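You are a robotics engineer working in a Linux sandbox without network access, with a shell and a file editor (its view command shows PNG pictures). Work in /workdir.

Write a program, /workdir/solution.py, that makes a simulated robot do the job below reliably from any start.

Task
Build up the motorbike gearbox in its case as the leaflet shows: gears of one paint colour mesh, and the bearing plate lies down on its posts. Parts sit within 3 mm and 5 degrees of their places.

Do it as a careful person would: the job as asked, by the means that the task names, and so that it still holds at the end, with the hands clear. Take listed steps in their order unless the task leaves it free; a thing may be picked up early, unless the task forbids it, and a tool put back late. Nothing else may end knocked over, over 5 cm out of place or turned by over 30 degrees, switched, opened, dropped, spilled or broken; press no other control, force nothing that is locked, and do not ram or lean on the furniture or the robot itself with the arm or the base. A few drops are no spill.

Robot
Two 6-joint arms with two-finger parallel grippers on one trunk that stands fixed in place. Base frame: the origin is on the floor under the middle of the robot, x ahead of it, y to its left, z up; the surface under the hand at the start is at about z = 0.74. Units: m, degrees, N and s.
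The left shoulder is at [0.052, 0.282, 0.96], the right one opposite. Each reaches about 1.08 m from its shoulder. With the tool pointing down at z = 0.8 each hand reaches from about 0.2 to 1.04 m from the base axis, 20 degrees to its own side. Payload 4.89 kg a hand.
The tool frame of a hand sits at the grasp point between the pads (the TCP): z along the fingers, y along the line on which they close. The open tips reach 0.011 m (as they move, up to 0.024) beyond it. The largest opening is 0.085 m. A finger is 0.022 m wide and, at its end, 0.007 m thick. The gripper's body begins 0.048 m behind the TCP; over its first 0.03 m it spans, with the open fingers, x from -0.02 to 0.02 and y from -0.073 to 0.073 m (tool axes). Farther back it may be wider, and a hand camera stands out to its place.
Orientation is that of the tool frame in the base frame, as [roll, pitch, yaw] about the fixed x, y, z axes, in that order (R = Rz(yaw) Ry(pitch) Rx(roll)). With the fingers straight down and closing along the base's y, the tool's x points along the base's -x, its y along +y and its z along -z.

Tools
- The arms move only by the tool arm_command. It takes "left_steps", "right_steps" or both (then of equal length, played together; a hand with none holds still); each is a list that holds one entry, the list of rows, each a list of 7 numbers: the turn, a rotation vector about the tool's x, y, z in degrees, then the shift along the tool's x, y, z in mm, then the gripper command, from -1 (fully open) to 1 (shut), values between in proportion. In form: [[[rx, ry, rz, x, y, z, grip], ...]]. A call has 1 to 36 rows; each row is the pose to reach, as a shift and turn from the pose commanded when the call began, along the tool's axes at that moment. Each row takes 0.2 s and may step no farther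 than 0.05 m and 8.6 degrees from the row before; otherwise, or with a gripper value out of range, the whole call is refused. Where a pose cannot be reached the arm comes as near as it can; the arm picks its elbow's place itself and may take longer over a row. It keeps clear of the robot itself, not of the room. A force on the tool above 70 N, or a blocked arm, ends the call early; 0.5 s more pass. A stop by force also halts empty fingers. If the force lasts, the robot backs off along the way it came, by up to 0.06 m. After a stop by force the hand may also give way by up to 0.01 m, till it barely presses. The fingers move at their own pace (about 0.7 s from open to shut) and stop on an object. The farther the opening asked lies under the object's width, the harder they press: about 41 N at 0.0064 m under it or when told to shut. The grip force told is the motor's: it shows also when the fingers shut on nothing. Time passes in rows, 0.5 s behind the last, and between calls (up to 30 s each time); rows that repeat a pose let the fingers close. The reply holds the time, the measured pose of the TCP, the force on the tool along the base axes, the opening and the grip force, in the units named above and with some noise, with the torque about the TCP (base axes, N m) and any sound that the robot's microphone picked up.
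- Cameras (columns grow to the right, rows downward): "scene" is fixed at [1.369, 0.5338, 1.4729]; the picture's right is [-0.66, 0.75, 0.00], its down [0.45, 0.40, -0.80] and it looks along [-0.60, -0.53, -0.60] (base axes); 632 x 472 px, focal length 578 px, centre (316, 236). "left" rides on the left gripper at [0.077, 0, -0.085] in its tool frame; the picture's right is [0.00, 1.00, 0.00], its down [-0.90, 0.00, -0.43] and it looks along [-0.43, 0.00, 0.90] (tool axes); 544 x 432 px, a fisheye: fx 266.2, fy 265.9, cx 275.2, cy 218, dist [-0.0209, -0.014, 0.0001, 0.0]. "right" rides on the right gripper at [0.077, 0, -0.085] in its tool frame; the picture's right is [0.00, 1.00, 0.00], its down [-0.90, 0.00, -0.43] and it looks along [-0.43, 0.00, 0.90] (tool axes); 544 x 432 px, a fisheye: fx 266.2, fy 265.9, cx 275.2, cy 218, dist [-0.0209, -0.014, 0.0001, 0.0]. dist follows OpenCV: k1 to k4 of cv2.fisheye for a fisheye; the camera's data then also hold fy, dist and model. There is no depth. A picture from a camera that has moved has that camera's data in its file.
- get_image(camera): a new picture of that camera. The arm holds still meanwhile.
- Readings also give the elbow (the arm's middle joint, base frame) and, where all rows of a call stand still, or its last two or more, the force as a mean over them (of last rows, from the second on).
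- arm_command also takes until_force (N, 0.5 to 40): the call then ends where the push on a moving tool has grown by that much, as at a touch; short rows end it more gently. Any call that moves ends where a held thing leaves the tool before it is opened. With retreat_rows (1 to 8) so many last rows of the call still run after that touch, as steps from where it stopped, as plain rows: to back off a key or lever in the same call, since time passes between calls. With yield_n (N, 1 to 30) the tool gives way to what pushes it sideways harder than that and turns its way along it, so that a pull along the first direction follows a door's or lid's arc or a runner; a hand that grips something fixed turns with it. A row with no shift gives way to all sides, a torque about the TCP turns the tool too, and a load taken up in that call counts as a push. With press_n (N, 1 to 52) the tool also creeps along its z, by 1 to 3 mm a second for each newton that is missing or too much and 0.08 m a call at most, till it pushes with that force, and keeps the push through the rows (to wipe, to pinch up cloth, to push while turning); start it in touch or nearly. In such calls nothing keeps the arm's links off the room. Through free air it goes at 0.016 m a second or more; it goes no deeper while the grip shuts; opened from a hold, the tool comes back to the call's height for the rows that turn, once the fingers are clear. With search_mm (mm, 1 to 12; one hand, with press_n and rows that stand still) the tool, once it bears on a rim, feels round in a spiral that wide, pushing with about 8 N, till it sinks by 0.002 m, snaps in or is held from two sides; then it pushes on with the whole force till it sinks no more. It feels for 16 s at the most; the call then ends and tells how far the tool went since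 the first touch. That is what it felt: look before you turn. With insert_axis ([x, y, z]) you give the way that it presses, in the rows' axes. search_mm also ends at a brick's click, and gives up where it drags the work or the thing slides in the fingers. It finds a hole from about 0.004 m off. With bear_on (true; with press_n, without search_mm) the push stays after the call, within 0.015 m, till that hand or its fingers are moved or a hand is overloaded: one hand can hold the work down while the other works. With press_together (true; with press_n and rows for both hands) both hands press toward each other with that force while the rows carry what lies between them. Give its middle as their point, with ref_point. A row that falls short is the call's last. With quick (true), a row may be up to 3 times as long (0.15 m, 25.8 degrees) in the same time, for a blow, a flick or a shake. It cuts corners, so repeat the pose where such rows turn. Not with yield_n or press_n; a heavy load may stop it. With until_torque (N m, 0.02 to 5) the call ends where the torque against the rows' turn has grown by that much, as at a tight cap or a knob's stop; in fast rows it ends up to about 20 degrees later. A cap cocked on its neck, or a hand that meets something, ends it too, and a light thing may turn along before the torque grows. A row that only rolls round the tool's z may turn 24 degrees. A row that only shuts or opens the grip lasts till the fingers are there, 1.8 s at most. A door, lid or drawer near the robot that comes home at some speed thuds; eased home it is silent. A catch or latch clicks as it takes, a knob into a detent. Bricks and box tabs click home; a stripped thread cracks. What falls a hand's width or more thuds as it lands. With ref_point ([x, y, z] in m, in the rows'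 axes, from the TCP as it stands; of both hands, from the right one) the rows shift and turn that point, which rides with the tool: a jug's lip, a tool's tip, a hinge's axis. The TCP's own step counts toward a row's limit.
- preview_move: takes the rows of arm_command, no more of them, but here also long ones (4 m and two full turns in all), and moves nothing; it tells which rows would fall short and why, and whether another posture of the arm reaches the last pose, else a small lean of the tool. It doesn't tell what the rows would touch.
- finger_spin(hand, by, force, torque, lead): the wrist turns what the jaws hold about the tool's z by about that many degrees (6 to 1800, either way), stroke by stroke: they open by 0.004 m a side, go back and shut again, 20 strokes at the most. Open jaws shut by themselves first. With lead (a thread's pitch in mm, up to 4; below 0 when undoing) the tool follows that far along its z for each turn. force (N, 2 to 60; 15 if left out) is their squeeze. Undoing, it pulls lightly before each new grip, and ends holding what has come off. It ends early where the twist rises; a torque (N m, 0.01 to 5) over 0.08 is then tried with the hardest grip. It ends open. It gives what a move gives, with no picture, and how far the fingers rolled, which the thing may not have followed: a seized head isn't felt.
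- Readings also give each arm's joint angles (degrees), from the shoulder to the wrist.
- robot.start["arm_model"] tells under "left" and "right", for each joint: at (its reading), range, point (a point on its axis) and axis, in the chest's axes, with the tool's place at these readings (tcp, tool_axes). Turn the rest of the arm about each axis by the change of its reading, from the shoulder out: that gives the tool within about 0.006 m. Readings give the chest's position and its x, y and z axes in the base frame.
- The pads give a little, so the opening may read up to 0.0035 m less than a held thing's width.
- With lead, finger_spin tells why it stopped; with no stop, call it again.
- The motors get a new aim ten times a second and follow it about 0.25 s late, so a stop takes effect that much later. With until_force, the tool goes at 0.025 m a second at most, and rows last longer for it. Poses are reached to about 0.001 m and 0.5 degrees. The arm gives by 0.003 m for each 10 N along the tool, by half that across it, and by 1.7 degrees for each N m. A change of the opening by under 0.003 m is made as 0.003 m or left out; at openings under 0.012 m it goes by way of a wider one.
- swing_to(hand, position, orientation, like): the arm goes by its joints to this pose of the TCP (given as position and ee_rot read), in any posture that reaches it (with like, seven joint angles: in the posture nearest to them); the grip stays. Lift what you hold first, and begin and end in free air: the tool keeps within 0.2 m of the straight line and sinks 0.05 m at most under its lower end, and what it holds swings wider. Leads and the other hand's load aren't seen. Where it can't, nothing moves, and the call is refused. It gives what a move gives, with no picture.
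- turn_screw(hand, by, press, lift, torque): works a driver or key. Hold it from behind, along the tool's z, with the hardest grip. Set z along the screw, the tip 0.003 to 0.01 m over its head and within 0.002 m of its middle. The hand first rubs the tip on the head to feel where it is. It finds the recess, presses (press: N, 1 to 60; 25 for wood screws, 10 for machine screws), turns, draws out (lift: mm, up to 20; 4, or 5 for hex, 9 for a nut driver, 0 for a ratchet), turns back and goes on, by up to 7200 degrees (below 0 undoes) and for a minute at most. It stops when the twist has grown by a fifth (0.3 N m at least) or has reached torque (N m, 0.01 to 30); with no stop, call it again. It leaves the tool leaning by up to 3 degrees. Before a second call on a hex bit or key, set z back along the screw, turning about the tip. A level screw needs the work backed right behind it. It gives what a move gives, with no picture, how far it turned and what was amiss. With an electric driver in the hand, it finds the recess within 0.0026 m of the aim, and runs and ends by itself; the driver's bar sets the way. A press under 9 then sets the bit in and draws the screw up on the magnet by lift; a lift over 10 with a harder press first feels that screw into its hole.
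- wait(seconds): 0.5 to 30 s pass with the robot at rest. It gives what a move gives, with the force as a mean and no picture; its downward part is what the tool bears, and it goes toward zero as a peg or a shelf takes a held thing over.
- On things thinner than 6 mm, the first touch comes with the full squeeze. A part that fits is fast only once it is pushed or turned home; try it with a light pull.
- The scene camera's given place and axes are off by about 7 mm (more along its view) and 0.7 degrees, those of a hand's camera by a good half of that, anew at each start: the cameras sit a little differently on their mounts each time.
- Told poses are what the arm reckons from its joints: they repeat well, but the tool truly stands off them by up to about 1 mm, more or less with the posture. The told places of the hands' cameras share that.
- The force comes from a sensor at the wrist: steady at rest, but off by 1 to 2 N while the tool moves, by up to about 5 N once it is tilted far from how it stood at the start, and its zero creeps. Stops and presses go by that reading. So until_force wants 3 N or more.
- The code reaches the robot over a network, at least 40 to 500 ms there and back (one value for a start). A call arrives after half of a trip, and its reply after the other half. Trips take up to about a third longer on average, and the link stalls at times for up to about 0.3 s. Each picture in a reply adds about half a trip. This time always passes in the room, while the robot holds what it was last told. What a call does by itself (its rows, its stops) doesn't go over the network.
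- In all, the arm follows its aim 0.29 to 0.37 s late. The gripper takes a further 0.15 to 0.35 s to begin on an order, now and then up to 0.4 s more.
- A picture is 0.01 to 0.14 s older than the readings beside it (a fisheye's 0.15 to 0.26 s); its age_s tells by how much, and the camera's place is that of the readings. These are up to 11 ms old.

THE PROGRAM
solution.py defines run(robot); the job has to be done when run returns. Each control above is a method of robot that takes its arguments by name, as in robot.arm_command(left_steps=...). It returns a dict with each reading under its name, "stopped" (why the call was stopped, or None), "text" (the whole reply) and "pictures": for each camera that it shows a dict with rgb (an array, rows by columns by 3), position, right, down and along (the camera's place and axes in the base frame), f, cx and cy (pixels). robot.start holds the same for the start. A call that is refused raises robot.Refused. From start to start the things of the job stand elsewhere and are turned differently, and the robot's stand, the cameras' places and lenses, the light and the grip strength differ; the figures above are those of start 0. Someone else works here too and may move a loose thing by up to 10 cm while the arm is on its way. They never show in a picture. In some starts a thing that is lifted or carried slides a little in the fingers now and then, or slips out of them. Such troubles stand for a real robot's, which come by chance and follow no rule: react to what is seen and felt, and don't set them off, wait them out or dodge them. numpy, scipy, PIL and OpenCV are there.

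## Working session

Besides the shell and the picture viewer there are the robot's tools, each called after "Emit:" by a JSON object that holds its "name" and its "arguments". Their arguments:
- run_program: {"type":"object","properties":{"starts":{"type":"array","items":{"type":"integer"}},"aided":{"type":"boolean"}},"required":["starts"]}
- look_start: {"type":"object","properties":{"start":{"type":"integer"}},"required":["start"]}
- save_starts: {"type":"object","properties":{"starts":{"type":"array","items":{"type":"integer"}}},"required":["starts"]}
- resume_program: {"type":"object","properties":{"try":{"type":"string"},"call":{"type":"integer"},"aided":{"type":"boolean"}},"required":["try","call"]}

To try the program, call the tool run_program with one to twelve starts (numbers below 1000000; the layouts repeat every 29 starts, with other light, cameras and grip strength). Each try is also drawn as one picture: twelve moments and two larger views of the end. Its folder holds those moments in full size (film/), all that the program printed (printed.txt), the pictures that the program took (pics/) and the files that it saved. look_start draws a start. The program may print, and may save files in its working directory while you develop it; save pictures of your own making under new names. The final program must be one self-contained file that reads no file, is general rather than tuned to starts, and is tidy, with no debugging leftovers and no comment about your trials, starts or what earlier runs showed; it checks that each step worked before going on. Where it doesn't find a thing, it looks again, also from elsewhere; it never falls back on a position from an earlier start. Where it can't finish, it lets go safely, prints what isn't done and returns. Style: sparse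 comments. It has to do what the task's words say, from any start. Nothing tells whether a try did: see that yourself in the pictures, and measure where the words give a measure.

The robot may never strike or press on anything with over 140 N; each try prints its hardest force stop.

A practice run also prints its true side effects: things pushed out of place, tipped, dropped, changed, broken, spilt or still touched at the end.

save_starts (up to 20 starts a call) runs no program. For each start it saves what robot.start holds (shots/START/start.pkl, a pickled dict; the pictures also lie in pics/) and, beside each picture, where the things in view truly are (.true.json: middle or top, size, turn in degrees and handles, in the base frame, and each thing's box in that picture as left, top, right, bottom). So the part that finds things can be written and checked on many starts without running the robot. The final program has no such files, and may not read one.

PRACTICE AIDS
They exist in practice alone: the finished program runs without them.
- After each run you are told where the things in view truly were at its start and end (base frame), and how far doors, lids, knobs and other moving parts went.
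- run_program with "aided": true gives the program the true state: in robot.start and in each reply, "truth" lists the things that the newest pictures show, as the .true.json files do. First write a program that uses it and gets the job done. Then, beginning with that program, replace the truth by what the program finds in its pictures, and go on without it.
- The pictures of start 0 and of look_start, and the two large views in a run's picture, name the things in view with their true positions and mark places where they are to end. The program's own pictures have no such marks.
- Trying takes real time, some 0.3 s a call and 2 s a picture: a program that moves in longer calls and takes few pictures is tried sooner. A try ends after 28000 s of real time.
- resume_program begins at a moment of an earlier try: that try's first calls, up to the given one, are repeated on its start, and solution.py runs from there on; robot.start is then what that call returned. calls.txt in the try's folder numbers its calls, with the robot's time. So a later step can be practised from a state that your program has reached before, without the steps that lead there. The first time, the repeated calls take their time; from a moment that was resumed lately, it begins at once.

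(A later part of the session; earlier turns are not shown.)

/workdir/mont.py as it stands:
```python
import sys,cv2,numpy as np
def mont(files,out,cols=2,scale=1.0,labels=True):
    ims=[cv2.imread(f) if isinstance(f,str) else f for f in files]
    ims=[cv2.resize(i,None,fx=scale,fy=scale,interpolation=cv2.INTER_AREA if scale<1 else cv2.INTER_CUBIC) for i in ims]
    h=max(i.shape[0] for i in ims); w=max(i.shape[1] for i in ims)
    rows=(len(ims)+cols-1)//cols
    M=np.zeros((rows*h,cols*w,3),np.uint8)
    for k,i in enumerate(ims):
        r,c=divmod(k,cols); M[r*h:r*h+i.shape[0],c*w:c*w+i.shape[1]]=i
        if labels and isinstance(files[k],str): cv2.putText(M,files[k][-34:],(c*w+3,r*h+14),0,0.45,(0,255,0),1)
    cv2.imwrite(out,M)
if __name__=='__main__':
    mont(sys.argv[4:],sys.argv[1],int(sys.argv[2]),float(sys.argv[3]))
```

View /workdir/v/a.png

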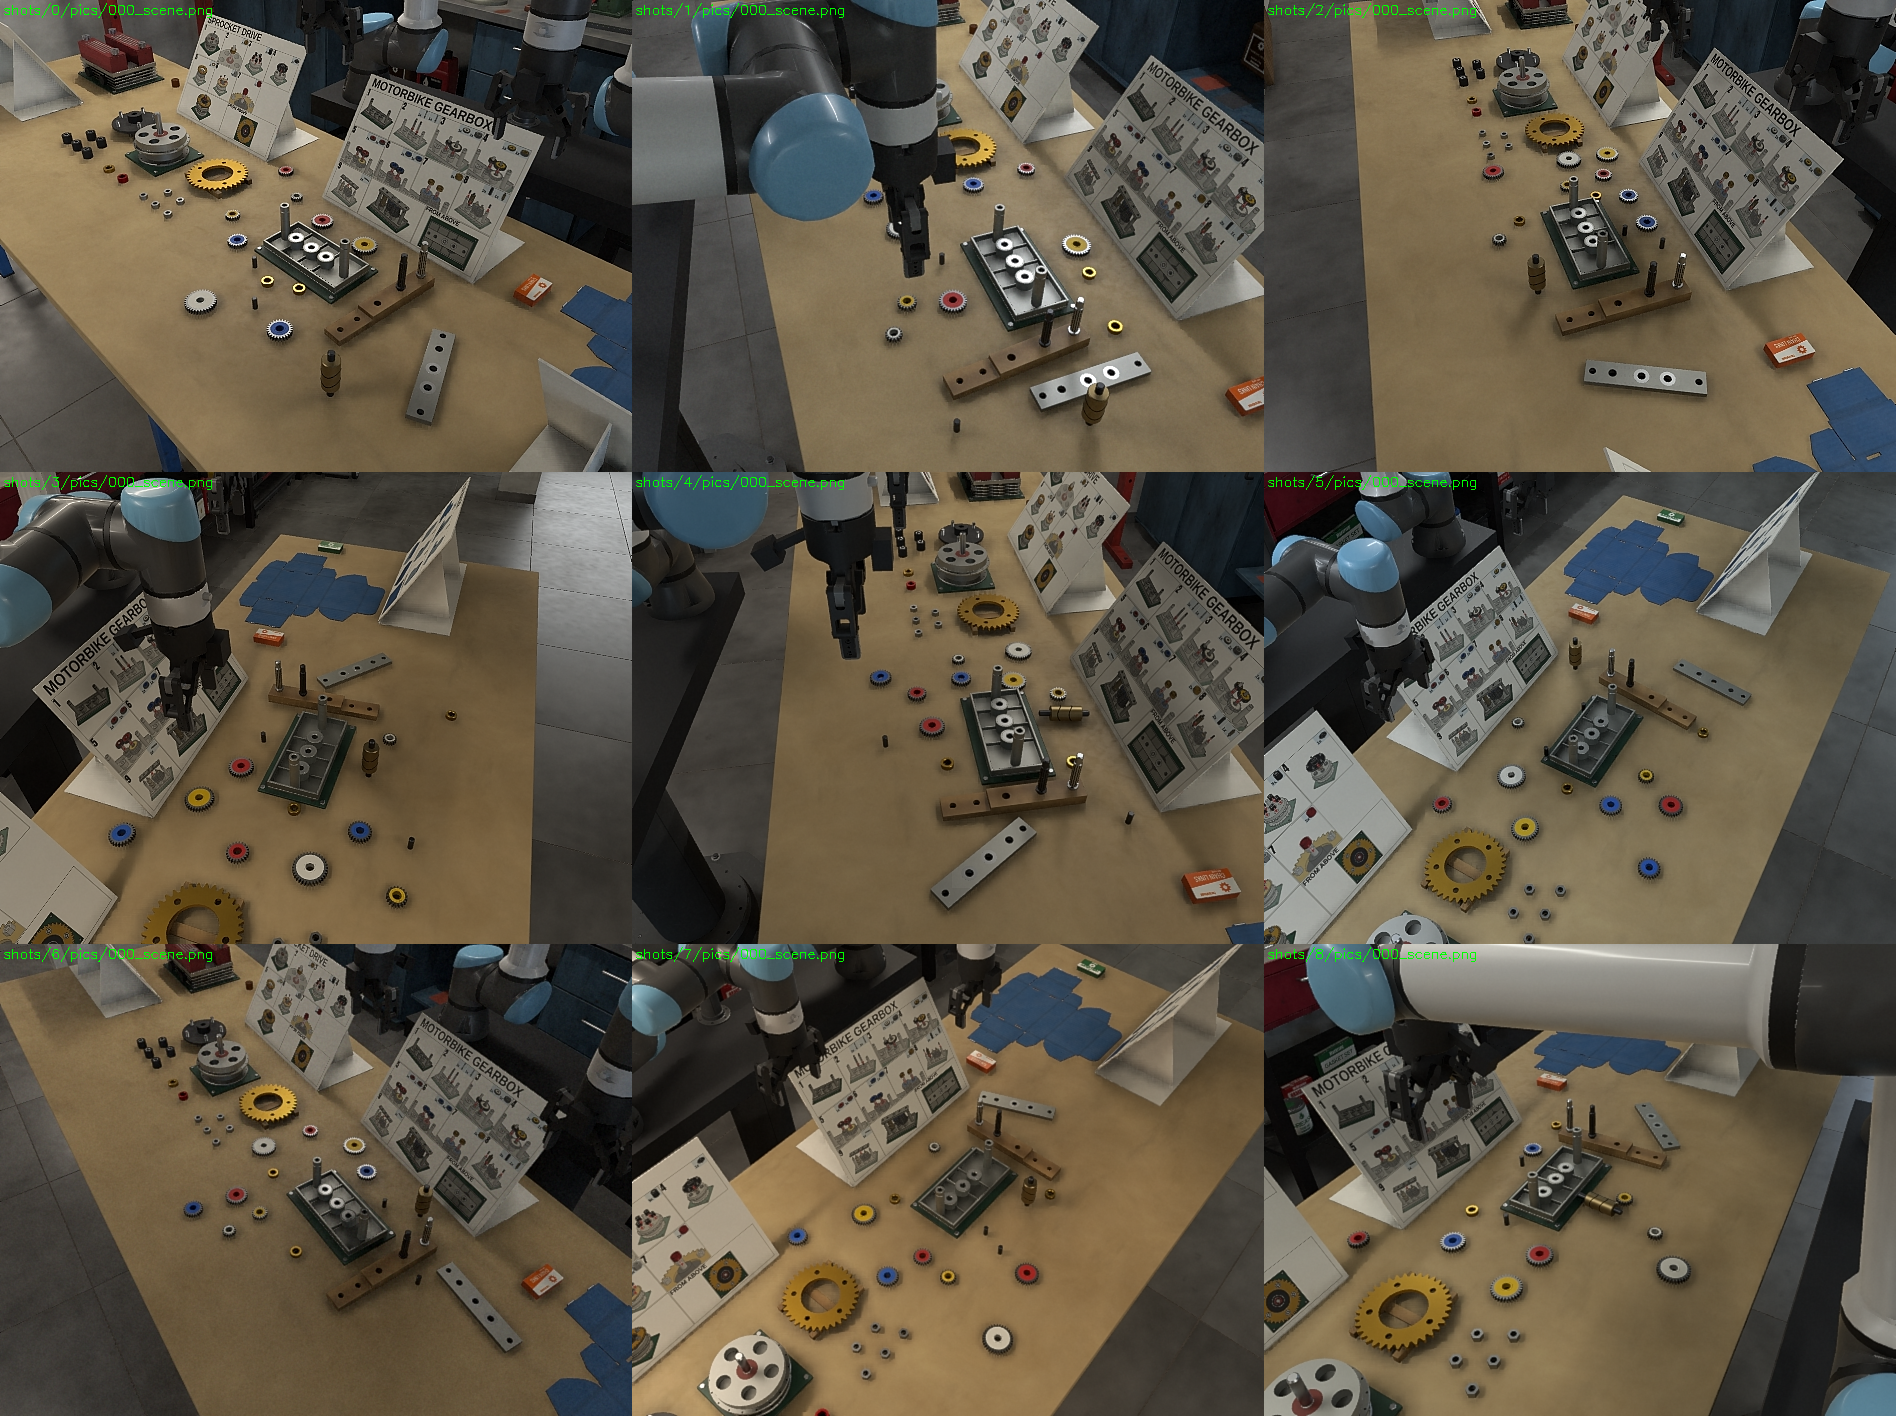

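View /workdir/v/b.png

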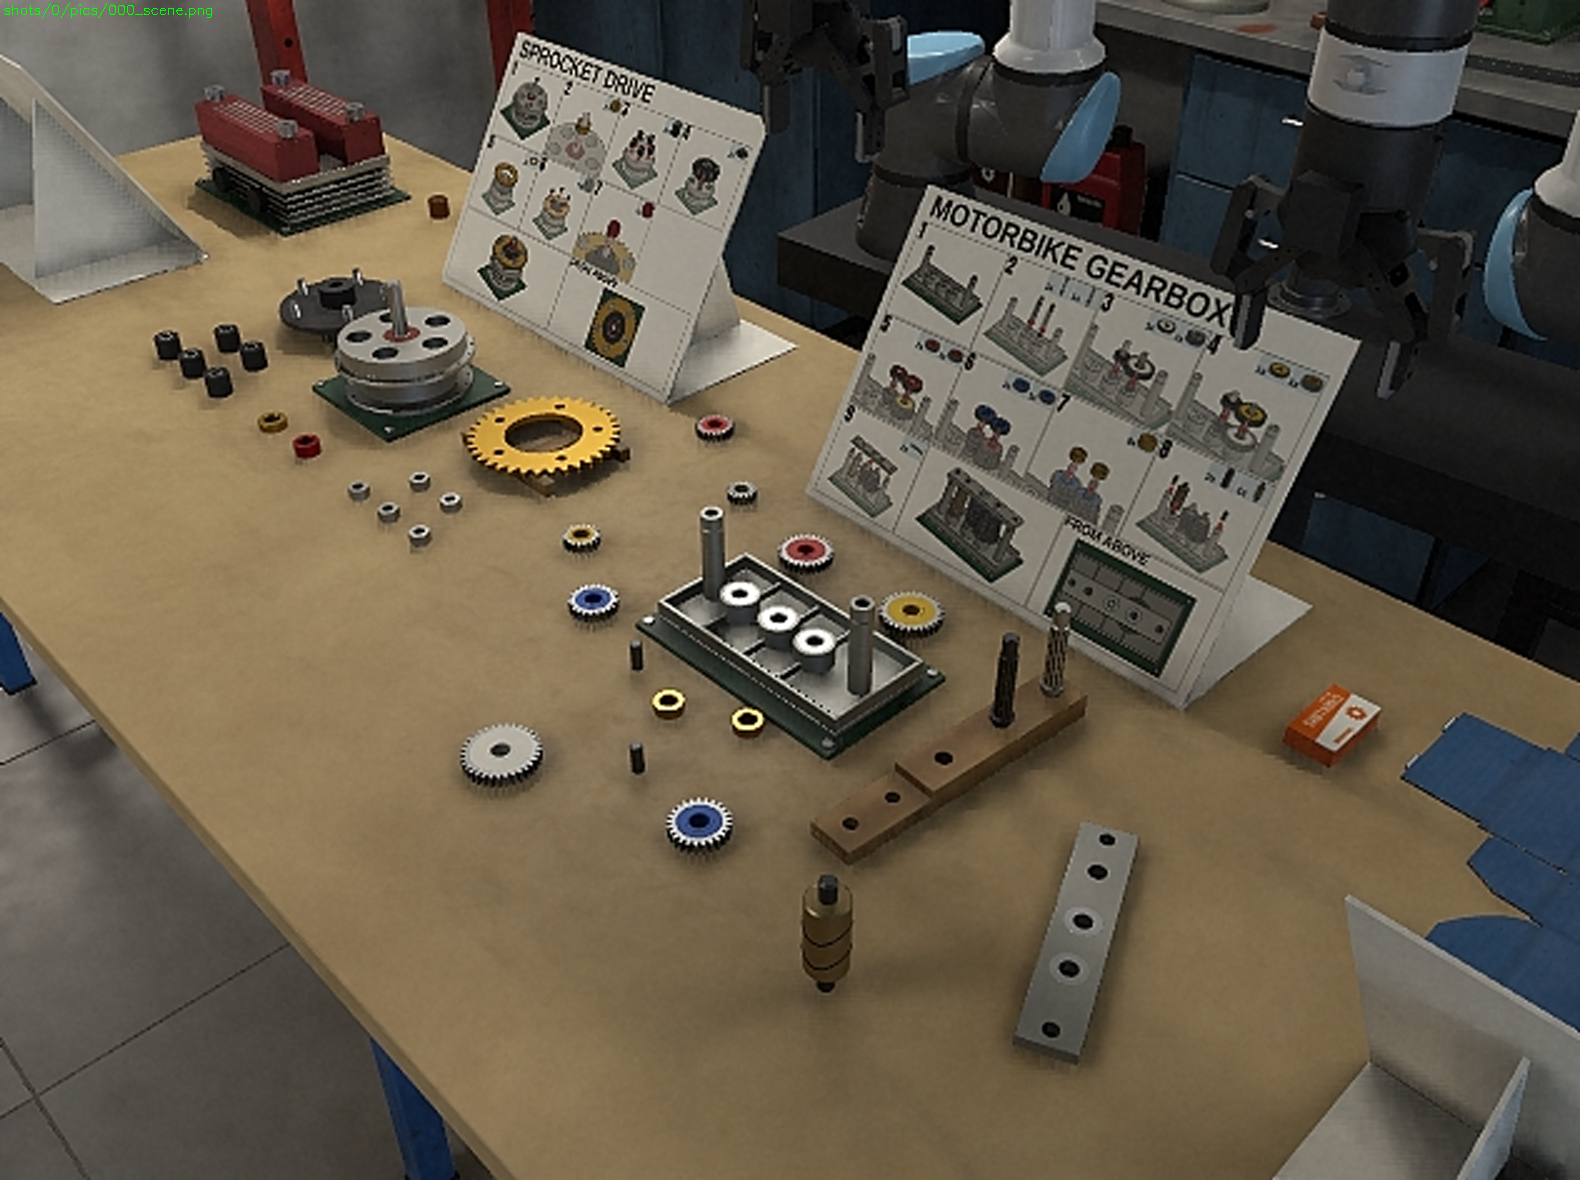

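```bash
cd /workdir; cat > truth.py <<'E'
import json,glob,pickle,numpy as np
def truth(s):
    T=[]
    for c in ('scene','right','left'):
        try: d=json.load(open(f'/workdir/shots/{s}/pics/000_{c}.true.json'))
        except Exception: continue
        for t in d['things']:
            if not any(u['name']==t['name'] and u['centre']==t['centre'] for u in T): T.append(t)
    return T
def start(s): return pickle.load(open(f'/workdir/shots/{s}/start.pkl','rb'))
E
python3 -c "
from truth import *
for s in list(range(31))+[58]:
    T=truth(s); d=start(s)
    print('==',s,len(T),'L',d['left_position'],d['left_ee_rot'],'R',d['right_position'],d['right_ee_rot'],'cam',d['pictures']['scene']['position'],d['pictures']['scene']['f'],d['chest position'])
    o=[]
    for t in T:
        n=''.join(w[:3] for w in t['name'].split())
        o.append('%s(%.2f,%.2f%s)'%(n,t['centre'][0],t['centre'][1],' T%d z%.3f'%(t['tilt'],t['foot_top_z'][0]) if t['tilt'] else ''))
    print(' '.join(o), sorted(set(t['foot_top_z'][0] for t in T)))
"
```

```text
== 0 16 L [0.563, 0.2548, 1.0735] [180.0, 0.0, -180.0] R [0.5337, -0.1707, 1.1052] [-179.9, 0.0, -179.9] cam [1.369  0.5338 1.4729] 578.0 [-0.0, -0.0001, 0.9601]
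inpsha(0.61,0.13) outsha(0.66,0.12) seldru(0.92,0.17) firinpgea(0.55,-0.25) firoutgea(0.93,-0.14) secinpgea(0.70,-0.31) secoutgea(0.59,-0.02) thiinpgea(0.48,-0.35) thioutgea(0.58,-0.14) fouinpgea(0.88,0.02) fououtgea(0.75,-0.23) thrcol(0.78,-0.03) casdow(0.86,-0.06) thrcol(0.80,-0.09) casdow(0.78,-0.14) beapla(0.78,0.27) [0.74, 0.746]
== 1 16 L [0.53, 0.1825, 1.063] [180.0, 0.0, 180.0] R [0.5077, -0.2366, 1.0833] [-180.0, 0.0, 180.0] cam [ 0.4282 -0.7186  1.5372] 606.9 [0.0, -0.0001, 0.96]
inpsha(0.78,-0.18) outsha(0.73,-0.19) seldru(0.75,-0.33) firinpgea(0.50,-0.10) firoutgea(0.56,0.15) secinpgea(0.54,-0.04) secoutgea(0.88,0.02) thiinpgea(0.87,0.28) thioutgea(0.61,-0.06) fouinpgea(0.74,0.25) fououtgea(0.53,0.26) thrcol(0.86,-0.18) casdow(0.56,-0.29) thrcol(0.87,-0.05) casdow(0.62,0.04) beapla(0.78,-0.27) [0.74, 0.746]
== 2 16 L [0.5539, 0.0884, 1.1081] [-180.0, 0.0, -180.0] R [0.5318, -0.3667, 1.0211] [-180.0, 0.0, -180.0] cam [1.1057 0.5656 1.487 ] 532.5 [-0.0001, -0.0002, 0.9601]
inpsha(0.69,0.04) outsha(0.75,0.03) seldru(0.92,-0.06) firinpgea(0.95,-0.21) firoutgea(0.73,-0.42) secinpgea(0.77,-0.33) secoutgea(0.63,-0.41) thiinpgea(0.67,-0.34) thioutgea(0.91,-0.44) fouinpgea(0.66,-0.15) fououtgea(0.65,-0.24) thrcol(0.90,-0.26) casdow(0.71,-0.14) thrcol(0.72,-0.27) casdow(0.66,-0.08) beapla(0.82,0.17) [0.74, 0.746]
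== 3 16 L [0.5392, 0.1528, 1.1149] [180.0, 0.0, 179.8] R [0.6217, -0.2758, 1.03] [-180.0, 0.0, -180.0] cam [ 0.8935 -0.8033  1.5321] 528.4 [-0.0001, 0.0, 0.9599]
inpsha(0.64,0.08) outsha(0.69,0.07) seldru(0.86,-0.11) firinpgea(0.90,-0.01) firoutgea(0.80,-0.34) secinpgea(0.94,-0.36) secoutgea(0.57,-0.24) thiinpgea(0.67,-0.33) thioutgea(0.62,-0.15) fouinpgea(0.46,-0.34) fououtgea(0.87,-0.25) thrcol(0.74,-0.22) casdow(0.64,-0.06) thrcol(1.02,0.09) casdow(0.95,-0.26) beapla(0.79,0.20) [0.74, 0.746]
== 4 16 L [0.5874, 0.2394, 1.089] [-180.0, 0.0, 179.9] R [0.5405, -0.148, 1.1163] [-180.0, 0.0, 180.0] cam [ 0.6311 -0.7094  1.4991] 554.9 [-0.0001, -0.0001, 0.96]
inpsha(0.87,-0.13) outsha(0.81,-0.13) seldru(0.89,0.06 T90 z0.737) firinpgea(0.69,0.25) firoutgea(0.83,0.27) secinpgea(0.89,0.12) secoutgea(0.81,0.17) thiinpgea(0.60,0.14) thioutgea(0.63,0.04) fouinpgea(0.53,0.19) fououtgea(0.70,0.18) thrcol(0.89,-0.06) casdow(0.55,0.00) thrcol(0.66,-0.05) casdow(0.95,-0.19) beapla(0.71,-0.25) [0.737, 0.74, 0.746]
== 5 16 L [0.505, 0.2428, 1.1042] [-180.0, 0.0, 179.9] R [0.5594, -0.2372, 1.0229] [-180.0, 0.0, -180.0] cam [ 1.2035 -0.7433  1.8244] 648.4 [-0.0001, 0.0001, 0.9599]
inpsha(0.72,0.23) outsha(0.77,0.22) seldru(0.62,0.23) firinpgea(0.60,0.01) firoutgea(0.68,-0.12) secinpgea(0.92,0.02) secoutgea(0.77,-0.21) thiinpgea(0.60,-0.25) thioutgea(0.99,-0.02) fouinpgea(0.89,-0.08) fououtgea(1.02,-0.17) thrcol(0.97,0.19) casdow(0.71,-0.04) thrcol(0.79,-0.09) casdow(0.71,0.11) beapla(0.93,0.35) [0.74, 0.746]
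== 6 16 L [0.5082, 0.2348, 1.0576] [-180.0, 0.0, 180.0] R [0.5335, -0.2641, 1.0553] [-180.0, -0.1, 180.0] cam [1.1365 0.499  1.629 ] 520.8 [-0.0, -0.0, 0.96]
inpsha(0.63,0.10) outsha(0.69,0.10) seldru(0.58,0.03) firinpgea(0.95,-0.15) firoutgea(0.77,-0.34) secinpgea(0.87,-0.16) secoutgea(0.58,-0.22) thiinpgea(0.64,-0.32) thioutgea(0.89,-0.23) fouinpgea(0.60,-0.14) fououtgea(0.99,-0.25) thrcol(0.79,-0.25) casdow(0.69,0.15) thrcol(0.86,-0.03) casdow(0.63,-0.04) beapla(0.63,0.25) [0.74, 0.746]
== 7 16 L [0.6295, 0.2003, 1.0357] [179.9, -0.1, 179.9] R [0.5218, -0.2051, 1.0596] [180.0, 0.0, -180.0] cam [ 1.2839 -0.7184  1.9046] 648.4 [-0.0, -0.0, 0.96]
inpsha(0.69,0.16) outsha(0.74,0.16) seldru(0.91,0.05) firinpgea(0.65,0.04) firoutgea(1.04,-0.25) secinpgea(0.89,-0.21) secoutgea(0.65,-0.20) thiinpgea(0.81,-0.20) thioutgea(1.01,-0.10) fouinpgea(0.79,-0.28) fououtgea(0.58,-0.33) thrcol(0.93,0.10) casdow(0.88,-0.07) thrcol(0.67,-0.13) casdow(0.93,-0.09) beapla(0.72,0.28) [0.74, 0.746]
== 8 16 L [0.642, 0.2765, 1.0804] [180.0, 0.0, -180.0] R [0.539, -0.1539, 1.0846] [180.0, 0.0, -180.0] cam [0.1959 0.7258 1.4656] 562.2 [0.0002, -0.0, 0.96]
inpsha(0.71,-0.18) outsha(0.66,-0.18) seldru(0.54,0.00 T90 z0.734) firinpgea(0.42,0.02) firoutgea(0.36,0.09) secinpgea(0.51,-0.04) secoutgea(0.59,0.26) thiinpgea(0.90,0.29) thioutgea(0.58,0.17) fouinpgea(0.74,0.21) fououtgea(0.76,-0.10) thrcol(0.76,0.13) casdow(0.68,0.12) thrcol(0.76,-0.21) casdow(0.75,-0.04) beapla(0.56,-0.32) [0.734, 0.74, 0.746]
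== 9 16 L [0.6156, 0.3694, 1.0417] [180.0, 0.0, 180.0] R [0.5959, -0.147, 1.0345] [-180.0, 0.0, -180.0] cam [0.1414 0.0911 2.1213] 648.4 [0.0001, 0.0001, 0.9597]
inpsha(0.77,-0.12) outsha(0.71,-0.11) seldru(0.61,0.08) firinpgea(0.61,0.26) firoutgea(0.86,0.28) secinpgea(0.52,0.25) secoutgea(0.83,0.06) thiinpgea(0.87,0.16) thioutgea(0.72,0.27) fouinpgea(0.49,0.14) fououtgea(0.73,0.36) thrcol(0.51,0.06) casdow(0.57,0.12) thrcol(0.60,0.02) casdow(0.81,0.16) beapla(0.65,-0.26) [0.74, 0.746]
== 10 16 L [0.5437, 0.1385, 1.0242] [-179.9, 0.0, 180.0] R [0.6339, -0.3535, 1.1008] [180.0, 0.0, 180.0] cam [1.1325 0.5029 1.4566] 575.2 [-0.0001, 0.0001, 0.96]
inpsha(0.67,-0.00) outsha(0.73,-0.00) seldru(0.86,-0.06) firinpgea(0.85,-0.32) firoutgea(0.72,-0.36) secinpgea(0.94,-0.42) secoutgea(0.58,-0.30) thiinpgea(0.50,-0.39) thioutgea(0.99,-0.16) fouinpgea(0.58,-0.17) fououtgea(0.95,-0.35) thrcol(0.61,0.02) casdow(0.82,0.14) thrcol(0.84,-0.26) casdow(0.64,-0.19) beapla(0.65,0.10) [0.74, 0.746]
== 11 16 L [0.5341, 0.1685, 1.1122] [179.9, -0.1, 179.8] R [0.5108, -0.2314, 1.1018] [180.0, 0.0, 180.0] cam [1.2997 0.435  1.6776] 548.7 [0.0001, -0.0, 0.9599]
inpsha(0.77,0.10) outsha(0.82,0.11) seldru(0.75,0.03) firinpgea(1.02,-0.20) firoutgea(0.91,-0.32) secinpgea(0.99,-0.10) secoutgea(0.65,-0.40) thiinpgea(0.74,-0.29) thioutgea(1.03,-0.31) fouinpgea(0.70,-0.06) fououtgea(0.70,-0.22) thrcol(1.04,-0.04) casdow(0.87,-0.25) thrcol(0.85,0.18) casdow(0.73,0.15) beapla(0.72,0.28) [0.74, 0.746]
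== 12 16 L [0.6176, 0.2302, 1.1117] [180.0, -0.1, -179.9] R [0.6303, -0.3019, 1.038] [180.0, 0.0, 180.0] cam [1.0859 0.3346 1.6697] 539.6 [-0.0, -0.0001, 0.96]
inpsha(0.64,0.07) outsha(0.69,0.07) seldru(0.93,0.09) firinpgea(0.87,-0.26) firoutgea(0.92,-0.45) secinpgea(0.96,-0.18) secoutgea(0.59,-0.00) thiinpgea(0.70,-0.37) thioutgea(0.58,-0.27) fouinpgea(0.85,-0.03) fououtgea(0.56,-0.13) thrcol(0.83,-0.31) casdow(0.92,-0.08) thrcol(0.69,-0.28) casdow(0.66,-0.10) beapla(0.73,0.15) [0.74, 0.746]
== 13 16 L [0.6514, 0.2905, 1.0758] [-180.0, 0.0, 180.0] R [0.521, -0.2059, 1.0814] [180.0, 0.0, -180.0] cam [ 5.143e-01 -4.000e-04  1.783e+00] 465.4 [-0.0001, 0.0001, 0.96]
inpsha(0.87,-0.22) outsha(0.81,-0.21) seldru(0.83,-0.29) firinpgea(0.53,0.09) firoutgea(0.85,0.12) secinpgea(0.65,0.23) secoutgea(0.74,0.21) thiinpgea(0.64,0.12) thioutgea(0.63,-0.07) fouinpgea(0.90,-0.05) fououtgea(0.55,0.17) thrcol(0.62,0.02) casdow(0.64,0.07) thrcol(0.58,0.10) casdow(0.71,-0.10) beapla(0.52,-0.11) [0.74, 0.746]
== 14 16 L [0.6691, 0.2182, 1.0461] [-180.0, -0.1, 180.0] R [0.4959, -0.3434, 1.0343] [-180.0, 0.0, -179.9] cam [0.1403 0.3746 1.7069] 611.2 [-0.0, -0.0001, 0.96]
inpsha(0.73,-0.23) outsha(0.68,-0.23) seldru(0.59,-0.16) firinpgea(0.78,0.03) firoutgea(0.72,0.18) secinpgea(0.53,0.23) secoutgea(0.46,-0.01) thiinpgea(0.90,0.10) thioutgea(0.62,0.13) fouinpgea(0.90,0.22) fououtgea(0.74,0.09) thrcol(0.54,0.00) casdow(0.43,-0.14) thrcol(0.43,0.05) casdow(0.78,-0.18) beapla(0.56,-0.36) [0.74, 0.746]
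== 15 16 L [0.5746, 0.3289, 1.0949] [-180.0, 0.0, -180.0] R [0.5447, -0.1349, 1.1143] [-180.0, 0.0, 179.9] cam [ 0.5453 -0.6648  1.431 ] 552.4 [0.0, 0.0, 0.96]
inpsha(0.81,-0.01) outsha(0.75,-0.02) seldru(0.69,0.32) firinpgea(0.49,0.27) firoutgea(0.81,0.17) secinpgea(0.46,0.32) secoutgea(0.79,0.28) thiinpgea(0.62,0.36) thioutgea(0.45,0.15) fouinpgea(0.47,-0.01) fououtgea(0.53,0.05) thrcol(0.81,0.05) casdow(0.85,-0.20) thrcol(0.86,-0.08) casdow(0.57,0.20) beapla(0.60,-0.16) [0.74, 0.746]
== 16 16 L [0.5138, 0.2236, 1.1017] [-179.9, 0.0, 180.0] R [0.5978, -0.313, 1.0802] [-180.0, 0.1, -179.9] cam [ 1.0628 -0.7133  1.5478] 555.4 [-0.0, -0.0001, 0.9599]
inpsha(0.67,0.19) outsha(0.72,0.18) seldru(0.91,0.07) firinpgea(0.90,-0.28) firoutgea(0.66,-0.21) secinpgea(0.84,0.01) secoutgea(0.55,-0.28) thiinpgea(0.56,-0.12) thioutgea(0.76,-0.19) fouinpgea(0.91,-0.09) fououtgea(0.59,-0.02) thrcol(0.57,0.06) casdow(0.98,0.15) thrcol(0.98,0.08) casdow(0.67,0.07) beapla(0.78,0.33) [0.74, 0.746]
== 17 16 L [0.5297, 0.2889, 1.0209] [-180.0, 0.0, 179.9] R [0.6008, -0.1492, 1.0476] [-180.0, 0.0, -180.0] cam [0.1828 0.042  1.829 ] 549.4 [-0.0, 0.0001, 0.96]
inpsha(0.83,-0.12) outsha(0.77,-0.12) seldru(0.57,0.02) firinpgea(0.60,0.26) firoutgea(0.79,0.27) secinpgea(0.52,0.27) secoutgea(0.87,0.14) thiinpgea(0.86,-0.02) thioutgea(0.48,0.09) fouinpgea(0.67,0.33) fououtgea(0.89,0.32) thrcol(0.58,0.10) casdow(0.47,-0.02) thrcol(0.63,0.18) casdow(0.47,-0.08) beapla(0.66,-0.30) [0.74, 0.746]
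== 18 16 L [0.6051, 0.1818, 1.09] [-180.0, 0.0, -180.0] R [0.5095, -0.2341, 1.0977] [-180.0, 0.0, -180.0] cam [ 1.3225 -0.5164  1.5082] 503.7 [0.0002, 0.0001, 0.9597]
inpsha(0.69,0.11) outsha(0.75,0.10) seldru(0.66,-0.01) firinpgea(0.90,-0.36) firoutgea(0.87,-0.23) secinpgea(0.92,0.01) secoutgea(0.67,-0.09) thiinpgea(0.77,-0.31) thioutgea(1.00,-0.05) fouinpgea(0.73,-0.24) fououtgea(0.95,-0.22) thrcol(0.88,0.24) casdow(0.87,-0.07 T90 z0.738) thrcol(0.93,-0.13) casdow(0.68,-0.17) beapla(0.70,0.27) [0.738, 0.74, 0.746]
== 19 16 L [0.52, 0.2089, 1.1174] [-179.9, 0.1, 180.0] R [0.554, -0.2439, 1.0837] [180.0, 0.0, 180.0] cam [0.2288 0.7455 1.4161] 578.9 [0.0001, -0.0, 0.9599]
inpsha(0.80,-0.12) outsha(0.74,-0.12) seldru(0.87,-0.11) firinpgea(0.51,0.07) firoutgea(0.76,0.28) secinpgea(0.93,0.33) secoutgea(0.88,0.13) thiinpgea(0.84,0.23) thioutgea(0.66,0.34) fouinpgea(0.53,0.32) fououtgea(0.53,0.19) thrcol(0.69,0.19) casdow(0.69,-0.06) thrcol(0.86,-0.01) casdow(0.52,0.02) beapla(0.66,-0.33) [0.74, 0.746]
== 20 16 L [0.5443, 0.1344, 1.1061] [-180.0, 0.0, 180.0] R [0.6399, -0.3927, 1.0599] [-180.0, 0.1, 179.9] cam [ 1.3368 -0.6254  1.4017] 568.8 [-0.0001, 0.0, 0.9601]
inpsha(0.70,0.06) outsha(0.76,0.06) seldru(0.63,0.00) firinpgea(0.88,-0.12) firoutgea(0.66,-0.11) secinpgea(0.94,-0.15) secoutgea(0.64,-0.20) thiinpgea(0.71,-0.30) thioutgea(0.95,-0.08) fouinpgea(0.87,-0.34) fououtgea(0.61,-0.33) thrcol(0.96,-0.24) casdow(0.65,0.07) thrcol(0.68,-0.02) casdow(0.64,0.18) beapla(0.86,0.14) [0.74, 0.746]
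== 21 16 L [0.552, 0.1013, 1.0639] [-180.0, 0.0, -179.9] R [0.6922, -0.416, 1.0204] [180.0, 0.0, -180.0] cam [1.2037 0.616  1.3874] 586.7 [0.0001, -0.0001, 0.96]
inpsha(0.75,0.02) outsha(0.80,0.01) seldru(0.93,-0.15) firinpgea(0.91,-0.28) firoutgea(0.73,-0.39) secinpgea(0.92,-0.42) secoutgea(0.59,-0.45) thiinpgea(0.63,-0.18) thioutgea(1.01,-0.33) fouinpgea(0.68,-0.25) fououtgea(0.88,-0.35) thrcol(0.77,-0.32) casdow(0.91,0.12) thrcol(0.71,-0.10) casdow(1.05,-0.03) beapla(0.78,0.20) [0.74, 0.746]
== 22 16 L [0.5967, 0.3385, 1.0388] [180.0, -0.1, -179.9] R [0.6796, -0.2283, 1.028] [180.0, 0.1, -180.0] cam [1.1526 0.5988 1.6042] 537.1 [0.0001, -0.0, 0.96]
inpsha(0.63,0.12) outsha(0.69,0.12) seldru(0.56,0.09) firinpgea(0.96,-0.14) firoutgea(0.76,-0.26) secinpgea(0.86,-0.33) secoutgea(0.62,-0.15) thiinpgea(0.87,-0.15) thioutgea(0.61,-0.07) fouinpgea(0.87,0.06) fououtgea(0.65,-0.33) thrcol(0.58,0.01) casdow(0.76,0.23) thrcol(0.82,0.19) casdow(0.92,-0.06) beapla(0.60,0.26) [0.74, 0.746]
== 23 16 L [0.493, 0.2666, 1.0776] [180.0, 0.0, -180.0] R [0.6527, -0.282, 1.0678] [180.0, 0.0, 180.0] cam [ 1.3231 -0.5401  1.3632] 534.9 [0.0001, -0.0001, 0.9599]
inpsha(0.65,0.22) outsha(0.70,0.22) seldru(0.84,-0.07) firinpgea(0.55,-0.18) firoutgea(0.59,0.05) secinpgea(1.01,-0.17) secoutgea(0.66,-0.09) thiinpgea(0.57,-0.05) thioutgea(0.86,-0.18) fouinpgea(0.58,0.14) fououtgea(0.75,-0.12) thrcol(0.65,-0.02) casdow(0.92,0.08) thrcol(0.87,-0.01) casdow(0.68,0.42) beapla(0.81,0.31) [0.74, 0.746]
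== 24 16 L [0.5401, 0.2936, 1.0801] [-180.0, 0.0, -179.9] R [0.6407, -0.2063, 1.0671] [180.0, 0.0, 180.0] cam [ 0.1661 -0.5089  1.6909] 648.4 [0.0, -0.0, 0.9598]
inpsha(0.77,-0.05) outsha(0.71,-0.04) seldru(0.48,0.00) firinpgea(0.32,0.24) firoutgea(0.57,0.27) secinpgea(0.52,0.06) secoutgea(0.58,0.12) thiinpgea(0.76,0.34) thioutgea(0.68,0.32) fouinpgea(0.48,0.22) fououtgea(0.40,0.30) thrcol(0.63,-0.18) casdow(0.79,0.12) thrcol(0.80,0.17) casdow(0.67,0.26) beapla(0.79,-0.21) [0.74, 0.746]
== 25 16 L [0.5431, 0.1401, 1.1009] [180.0, 0.0, 180.0] R [0.4993, -0.2539, 1.0997] [-180.0, 0.0, -180.0] cam [1.423  0.5206 1.9127] 616.8 [-0.0, -0.0001, 0.9599]
inpsha(0.78,0.08) outsha(0.83,0.08) seldru(0.79,0.15) firinpgea(0.80,-0.23) firoutgea(0.74,-0.31) secinpgea(0.94,-0.10) secoutgea(0.62,-0.20) thiinpgea(0.65,0.00) thioutgea(0.96,0.00) fouinpgea(0.89,-0.34) fououtgea(0.86,-0.25) thrcol(0.99,0.15) casdow(0.68,-0.11) thrcol(0.64,0.13) casdow(0.71,0.19) beapla(0.89,0.25) [0.74, 0.746]
== 26 16 L [0.6708, 0.3975, 1.0428] [180.0, 0.0, -180.0] R [0.6016, -0.1594, 1.0249] [180.0, 0.0, -180.0] cam [0.1157 1.0334 1.5721] 648.4 [0.0, -0.0001, 0.9601]
inpsha(0.78,-0.05) outsha(0.72,-0.05) seldru(0.87,-0.13) firinpgea(0.47,0.15) firoutgea(0.47,0.33) secinpgea(0.77,0.32) secoutgea(0.85,0.29) thiinpgea(0.79,0.02) thioutgea(0.64,0.30) fouinpgea(0.81,0.08) fououtgea(0.83,0.17) thrcol(0.57,0.03) casdow(0.77,0.17) thrcol(0.57,0.14) casdow(0.75,0.06) beapla(0.66,-0.19) [0.74, 0.746]
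== 27 16 L [0.636, 0.3013, 1.0497] [180.0, 0.0, -180.0] R [0.6685, -0.3535, 1.0913] [-180.0, 0.0, 180.0] cam [1.1129 0.529  1.641 ] 503.1 [-0.0002, 0.0, 0.96]
inpsha(0.62,0.17) outsha(0.68,0.17) seldru(0.60,0.08) firinpgea(0.86,0.03) firoutgea(0.68,-0.24) secinpgea(0.58,-0.12) secoutgea(0.49,-0.24) thiinpgea(0.58,-0.01) thioutgea(0.99,-0.14) fouinpgea(0.59,-0.22) fououtgea(0.83,-0.20) thrcol(1.01,-0.24) casdow(0.87,-0.02) thrcol(0.84,-0.10) casdow(0.81,-0.03) beapla(0.67,0.30) [0.74, 0.746]
== 28 16 L [0.5384, 0.1557, 1.0445] [180.0, 0.0, -180.0] R [0.5916, -0.2718, 1.0711] [-180.0, 0.0, 180.0] cam [ 1.0376 -0.6576  1.5183] 551.1 [0.0, 0.0002, 0.9601]
inpsha(0.64,0.16) outsha(0.69,0.15) seldru(0.83,-0.07 T90 z0.734) firinpgea(0.94,-0.18) firoutgea(0.86,-0.18) secinpgea(0.78,-0.34) secoutgea(0.60,-0.10) thiinpgea(0.60,-0.00) thioutgea(0.70,-0.22) fouinpgea(0.60,-0.21) fououtgea(0.78,-0.26) thrcol(0.66,-0.33) casdow(0.91,-0.12) thrcol(1.00,0.07) casdow(0.57,0.09) beapla(0.84,0.30) [0.734, 0.74, 0.746]
== 29 16 L [0.5654, 0.314, 1.1185] [-180.0, 0.0, -179.9] R [0.6721, -0.248, 1.0357] [180.0, 0.0, -179.9] cam [1.375  0.4479 1.5468] 621.6 [0.0, 0.0001, 0.9599]
inpsha(0.61,0.13) outsha(0.66,0.12) seldru(0.92,0.17) firinpgea(0.55,-0.25) firoutgea(0.93,-0.14) secinpgea(0.70,-0.31) secoutgea(0.59,-0.02) thiinpgea(0.48,-0.35) thioutgea(0.58,-0.14) fouinpgea(0.88,0.02) fououtgea(0.75,-0.23) thrcol(0.78,-0.03) casdow(0.86,-0.06) thrcol(0.80,-0.09) casdow(0.78,-0.14) beapla(0.78,0.27) [0.74, 0.746]
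== 30 16 L [0.5765, 0.1934, 1.0725] [180.0, 0.1, 180.0] R [0.556, -0.288, 1.117] [179.9, 0.0, 180.0] cam [ 0.477  -0.0617  1.8582] 465.2 [0.0001, 0.0, 0.96]
inpsha(0.78,-0.18) outsha(0.73,-0.19) seldru(0.75,-0.33) firinpgea(0.50,-0.10) firoutgea(0.56,0.15) secinpgea(0.54,-0.04) secoutgea(0.88,0.02) thiinpgea(0.87,0.28) thioutgea(0.61,-0.06) fouinpgea(0.74,0.25) fououtgea(0.53,0.26) thrcol(0.86,-0.18) casdow(0.56,-0.29) thrcol(0.87,-0.05) casdow(0.62,0.04) beapla(0.78,-0.27) [0.74, 0.746]
== 58 16 L [0.5104, 0.2324, 1.0431] [-180.0, 0.0, 179.9] R [0.5127, -0.2274, 1.1167] [180.0, 0.0, 179.9] cam [ 1.1065 -0.5127  1.723 ] 629.7 [-0.0001, 0.0001, 0.96]
inpsha(0.61,0.13) outsha(0.66,0.12) seldru(0.92,0.17) firinpgea(0.55,-0.25) firoutgea(0.93,-0.14) secinpgea(0.70,-0.31) secoutgea(0.59,-0.02) thiinpgea(0.48,-0.35) thioutgea(0.58,-0.14) fouinpgea(0.88,0.02) fououtgea(0.75,-0.23) thrcol(0.78,-0.03) casdow(0.86,-0.06) thrcol(0.80,-0.09) casdow(0.78,-0.14) beapla(0.78,0.27) [0.74, 0.746]
```

```bash
cd /workdir; python3 mont.py v/a.png 4 0.8 shots/{9,10,11,12,13,14,15,16,17,18,19,20,21,22,23,24,25,26,27,28}/pics/000_scene.png
```

```text
(no output)
```

View /workdir/v/a.png

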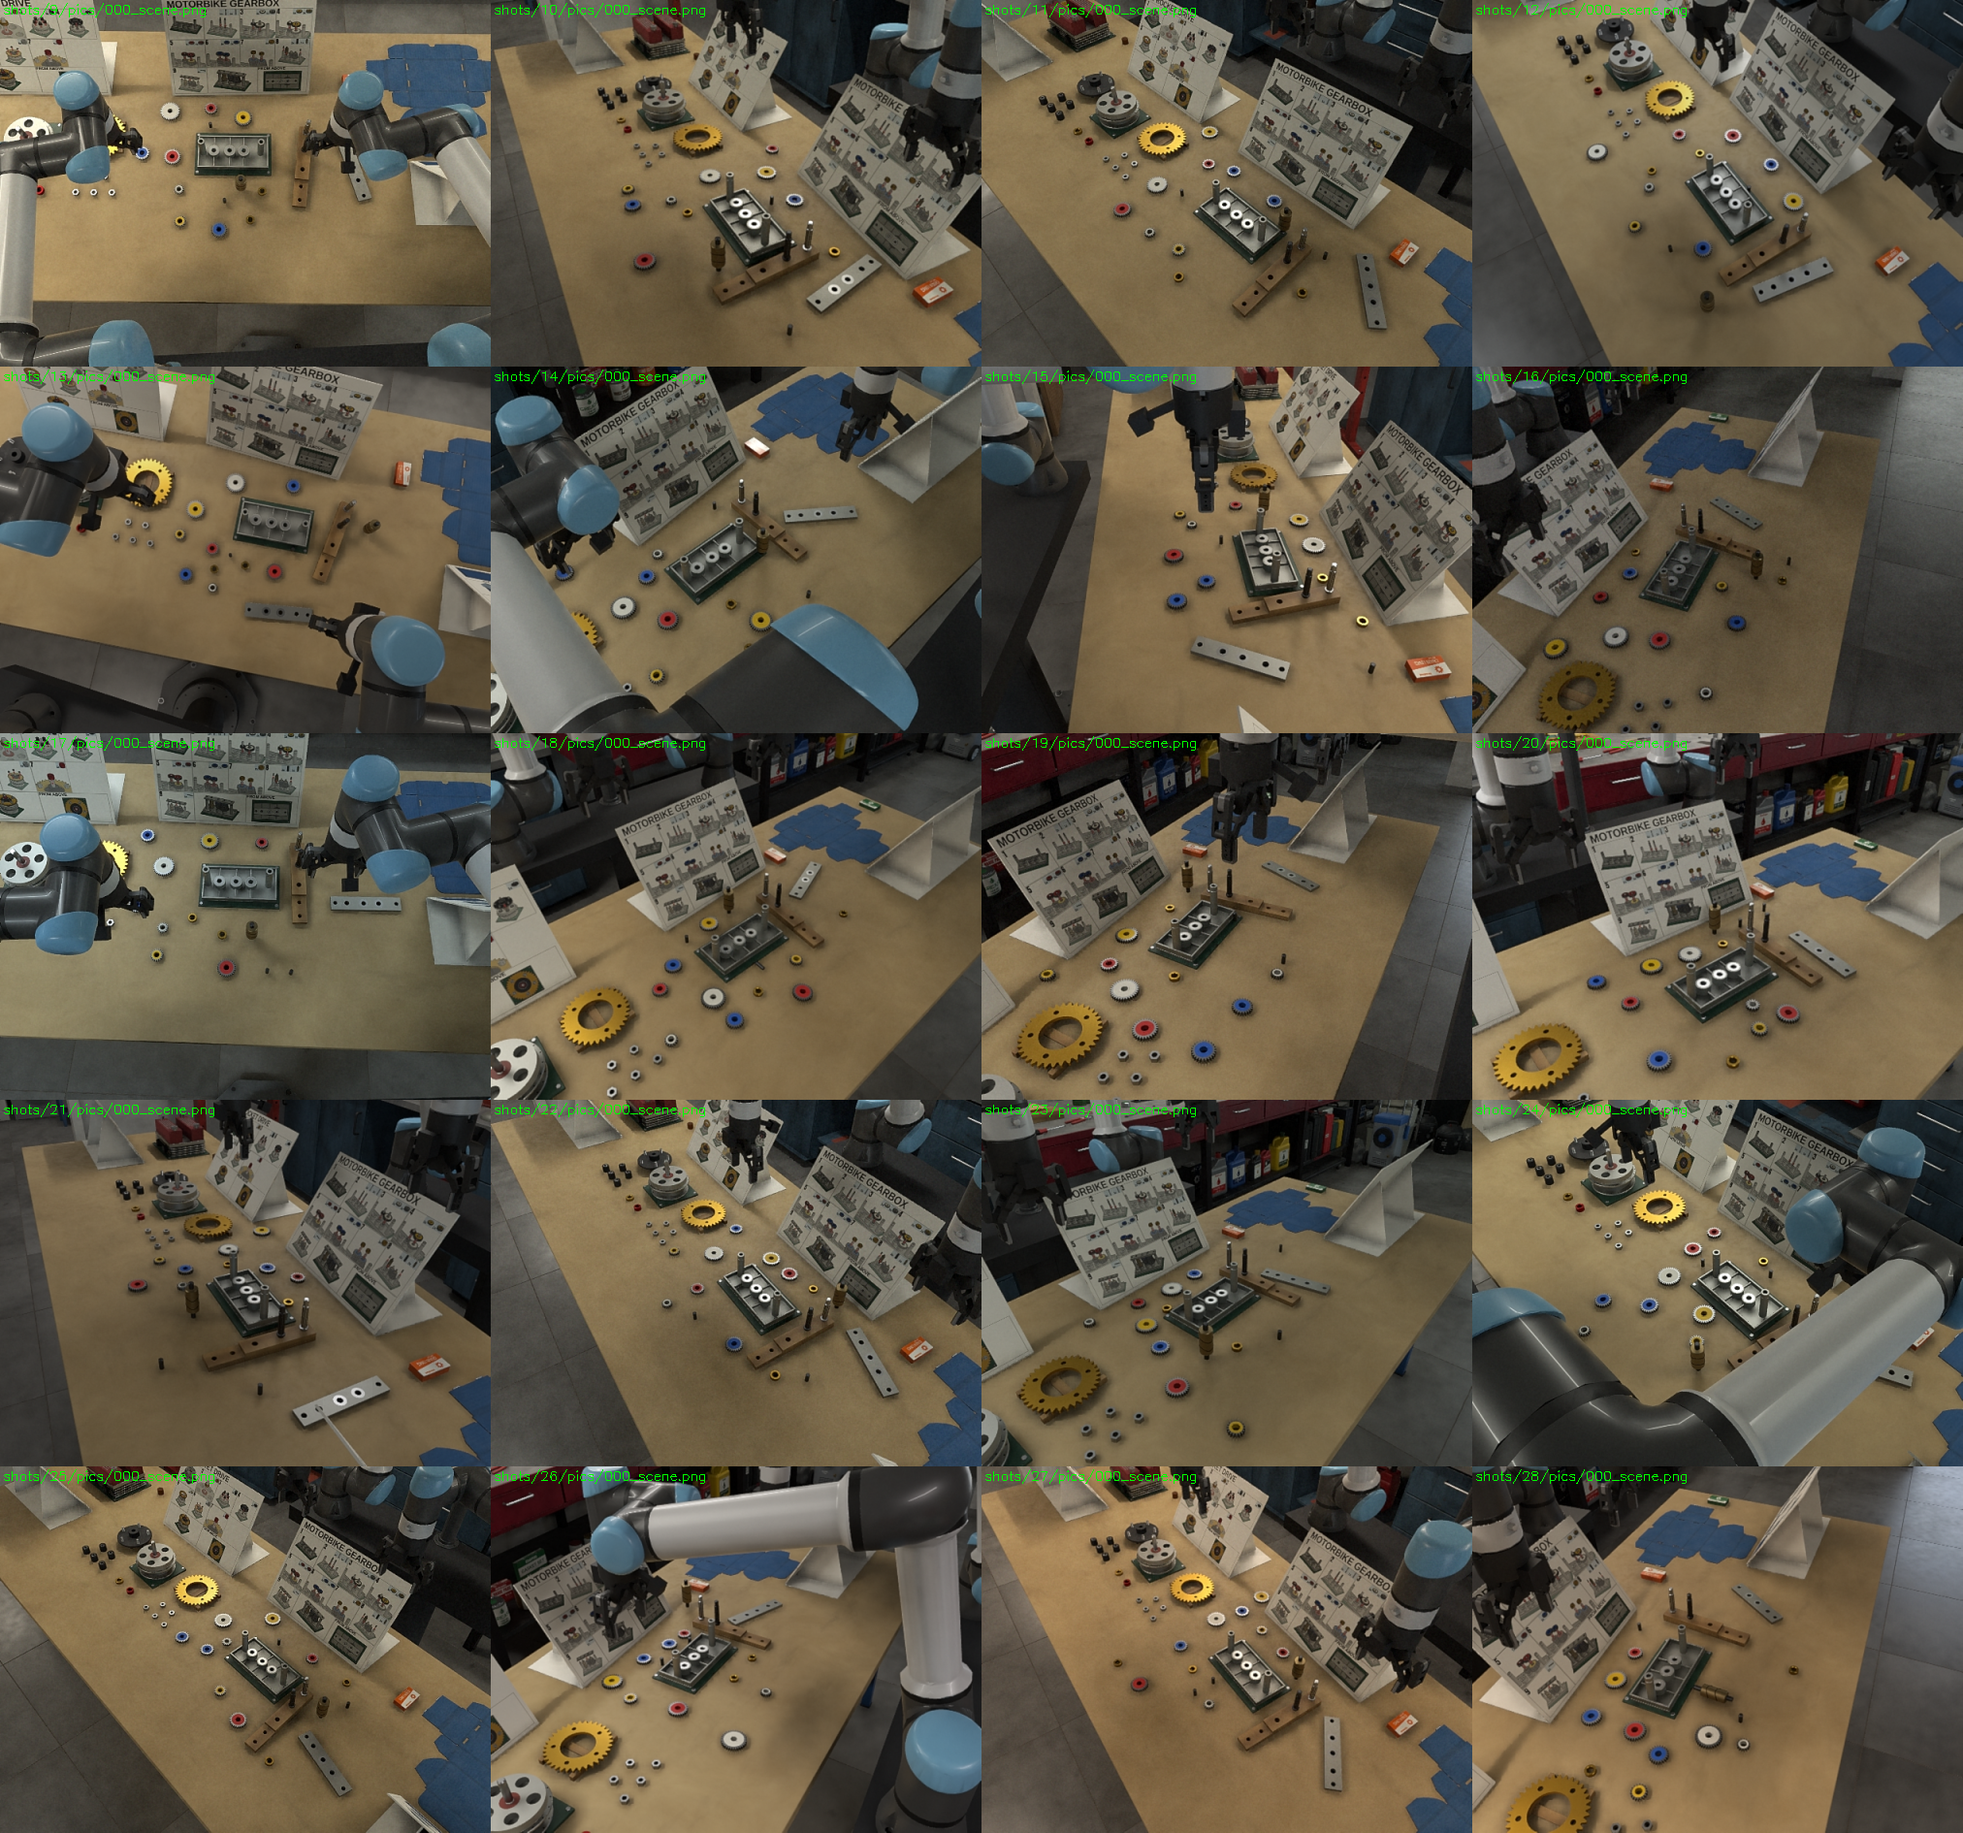

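Emit:
{"name": "look_start", "arguments": {"start": 4}}

```text
time_s: 0.0
left_position: [0.5874, 0.2394, 1.089]
left_ee_rot: [-180.0, 0.0, 179.9]
left_contact_force: [0.0, 0.0, 0.0]
left_torque: [0.0, 0.0, 0.0]
left_finger_gap: 0.0851
left_grip_force: 0.1
left_joint angles: [5.0, 7.1, 0.0, 90.4, 97.4, 90.0, 4.9]
left_elbow: [0.1122, 0.408, 1.3818]
right_position: [0.5405, -0.148, 1.1163]
right_ee_rot: [-180.0, 0.0, 180.0]
right_contact_force: [0.0, 0.0, 0.0]
right_torque: [0.0, 0.0, 0.0]
right_finger_gap: 0.0851
right_grip_force: 0.1
right_joint angles: [15.5, 6.0, 0.0, 87.5, 93.6, 90.0, 15.5]
right_elbow: [0.101, -0.401, 1.383]
chest position: [-0.0001, -0.0001, 0.96]
chest axes: [[1.0, -0.0003, 0.0], [0.0003, 1.0, 0.0], [0.0, 0.0, 1.0]]
pictures: runs/003_start4/pics/000_scene.png, runs/003_start4/pics/000_right.png, runs/003_start4/pics/000_left.png
```

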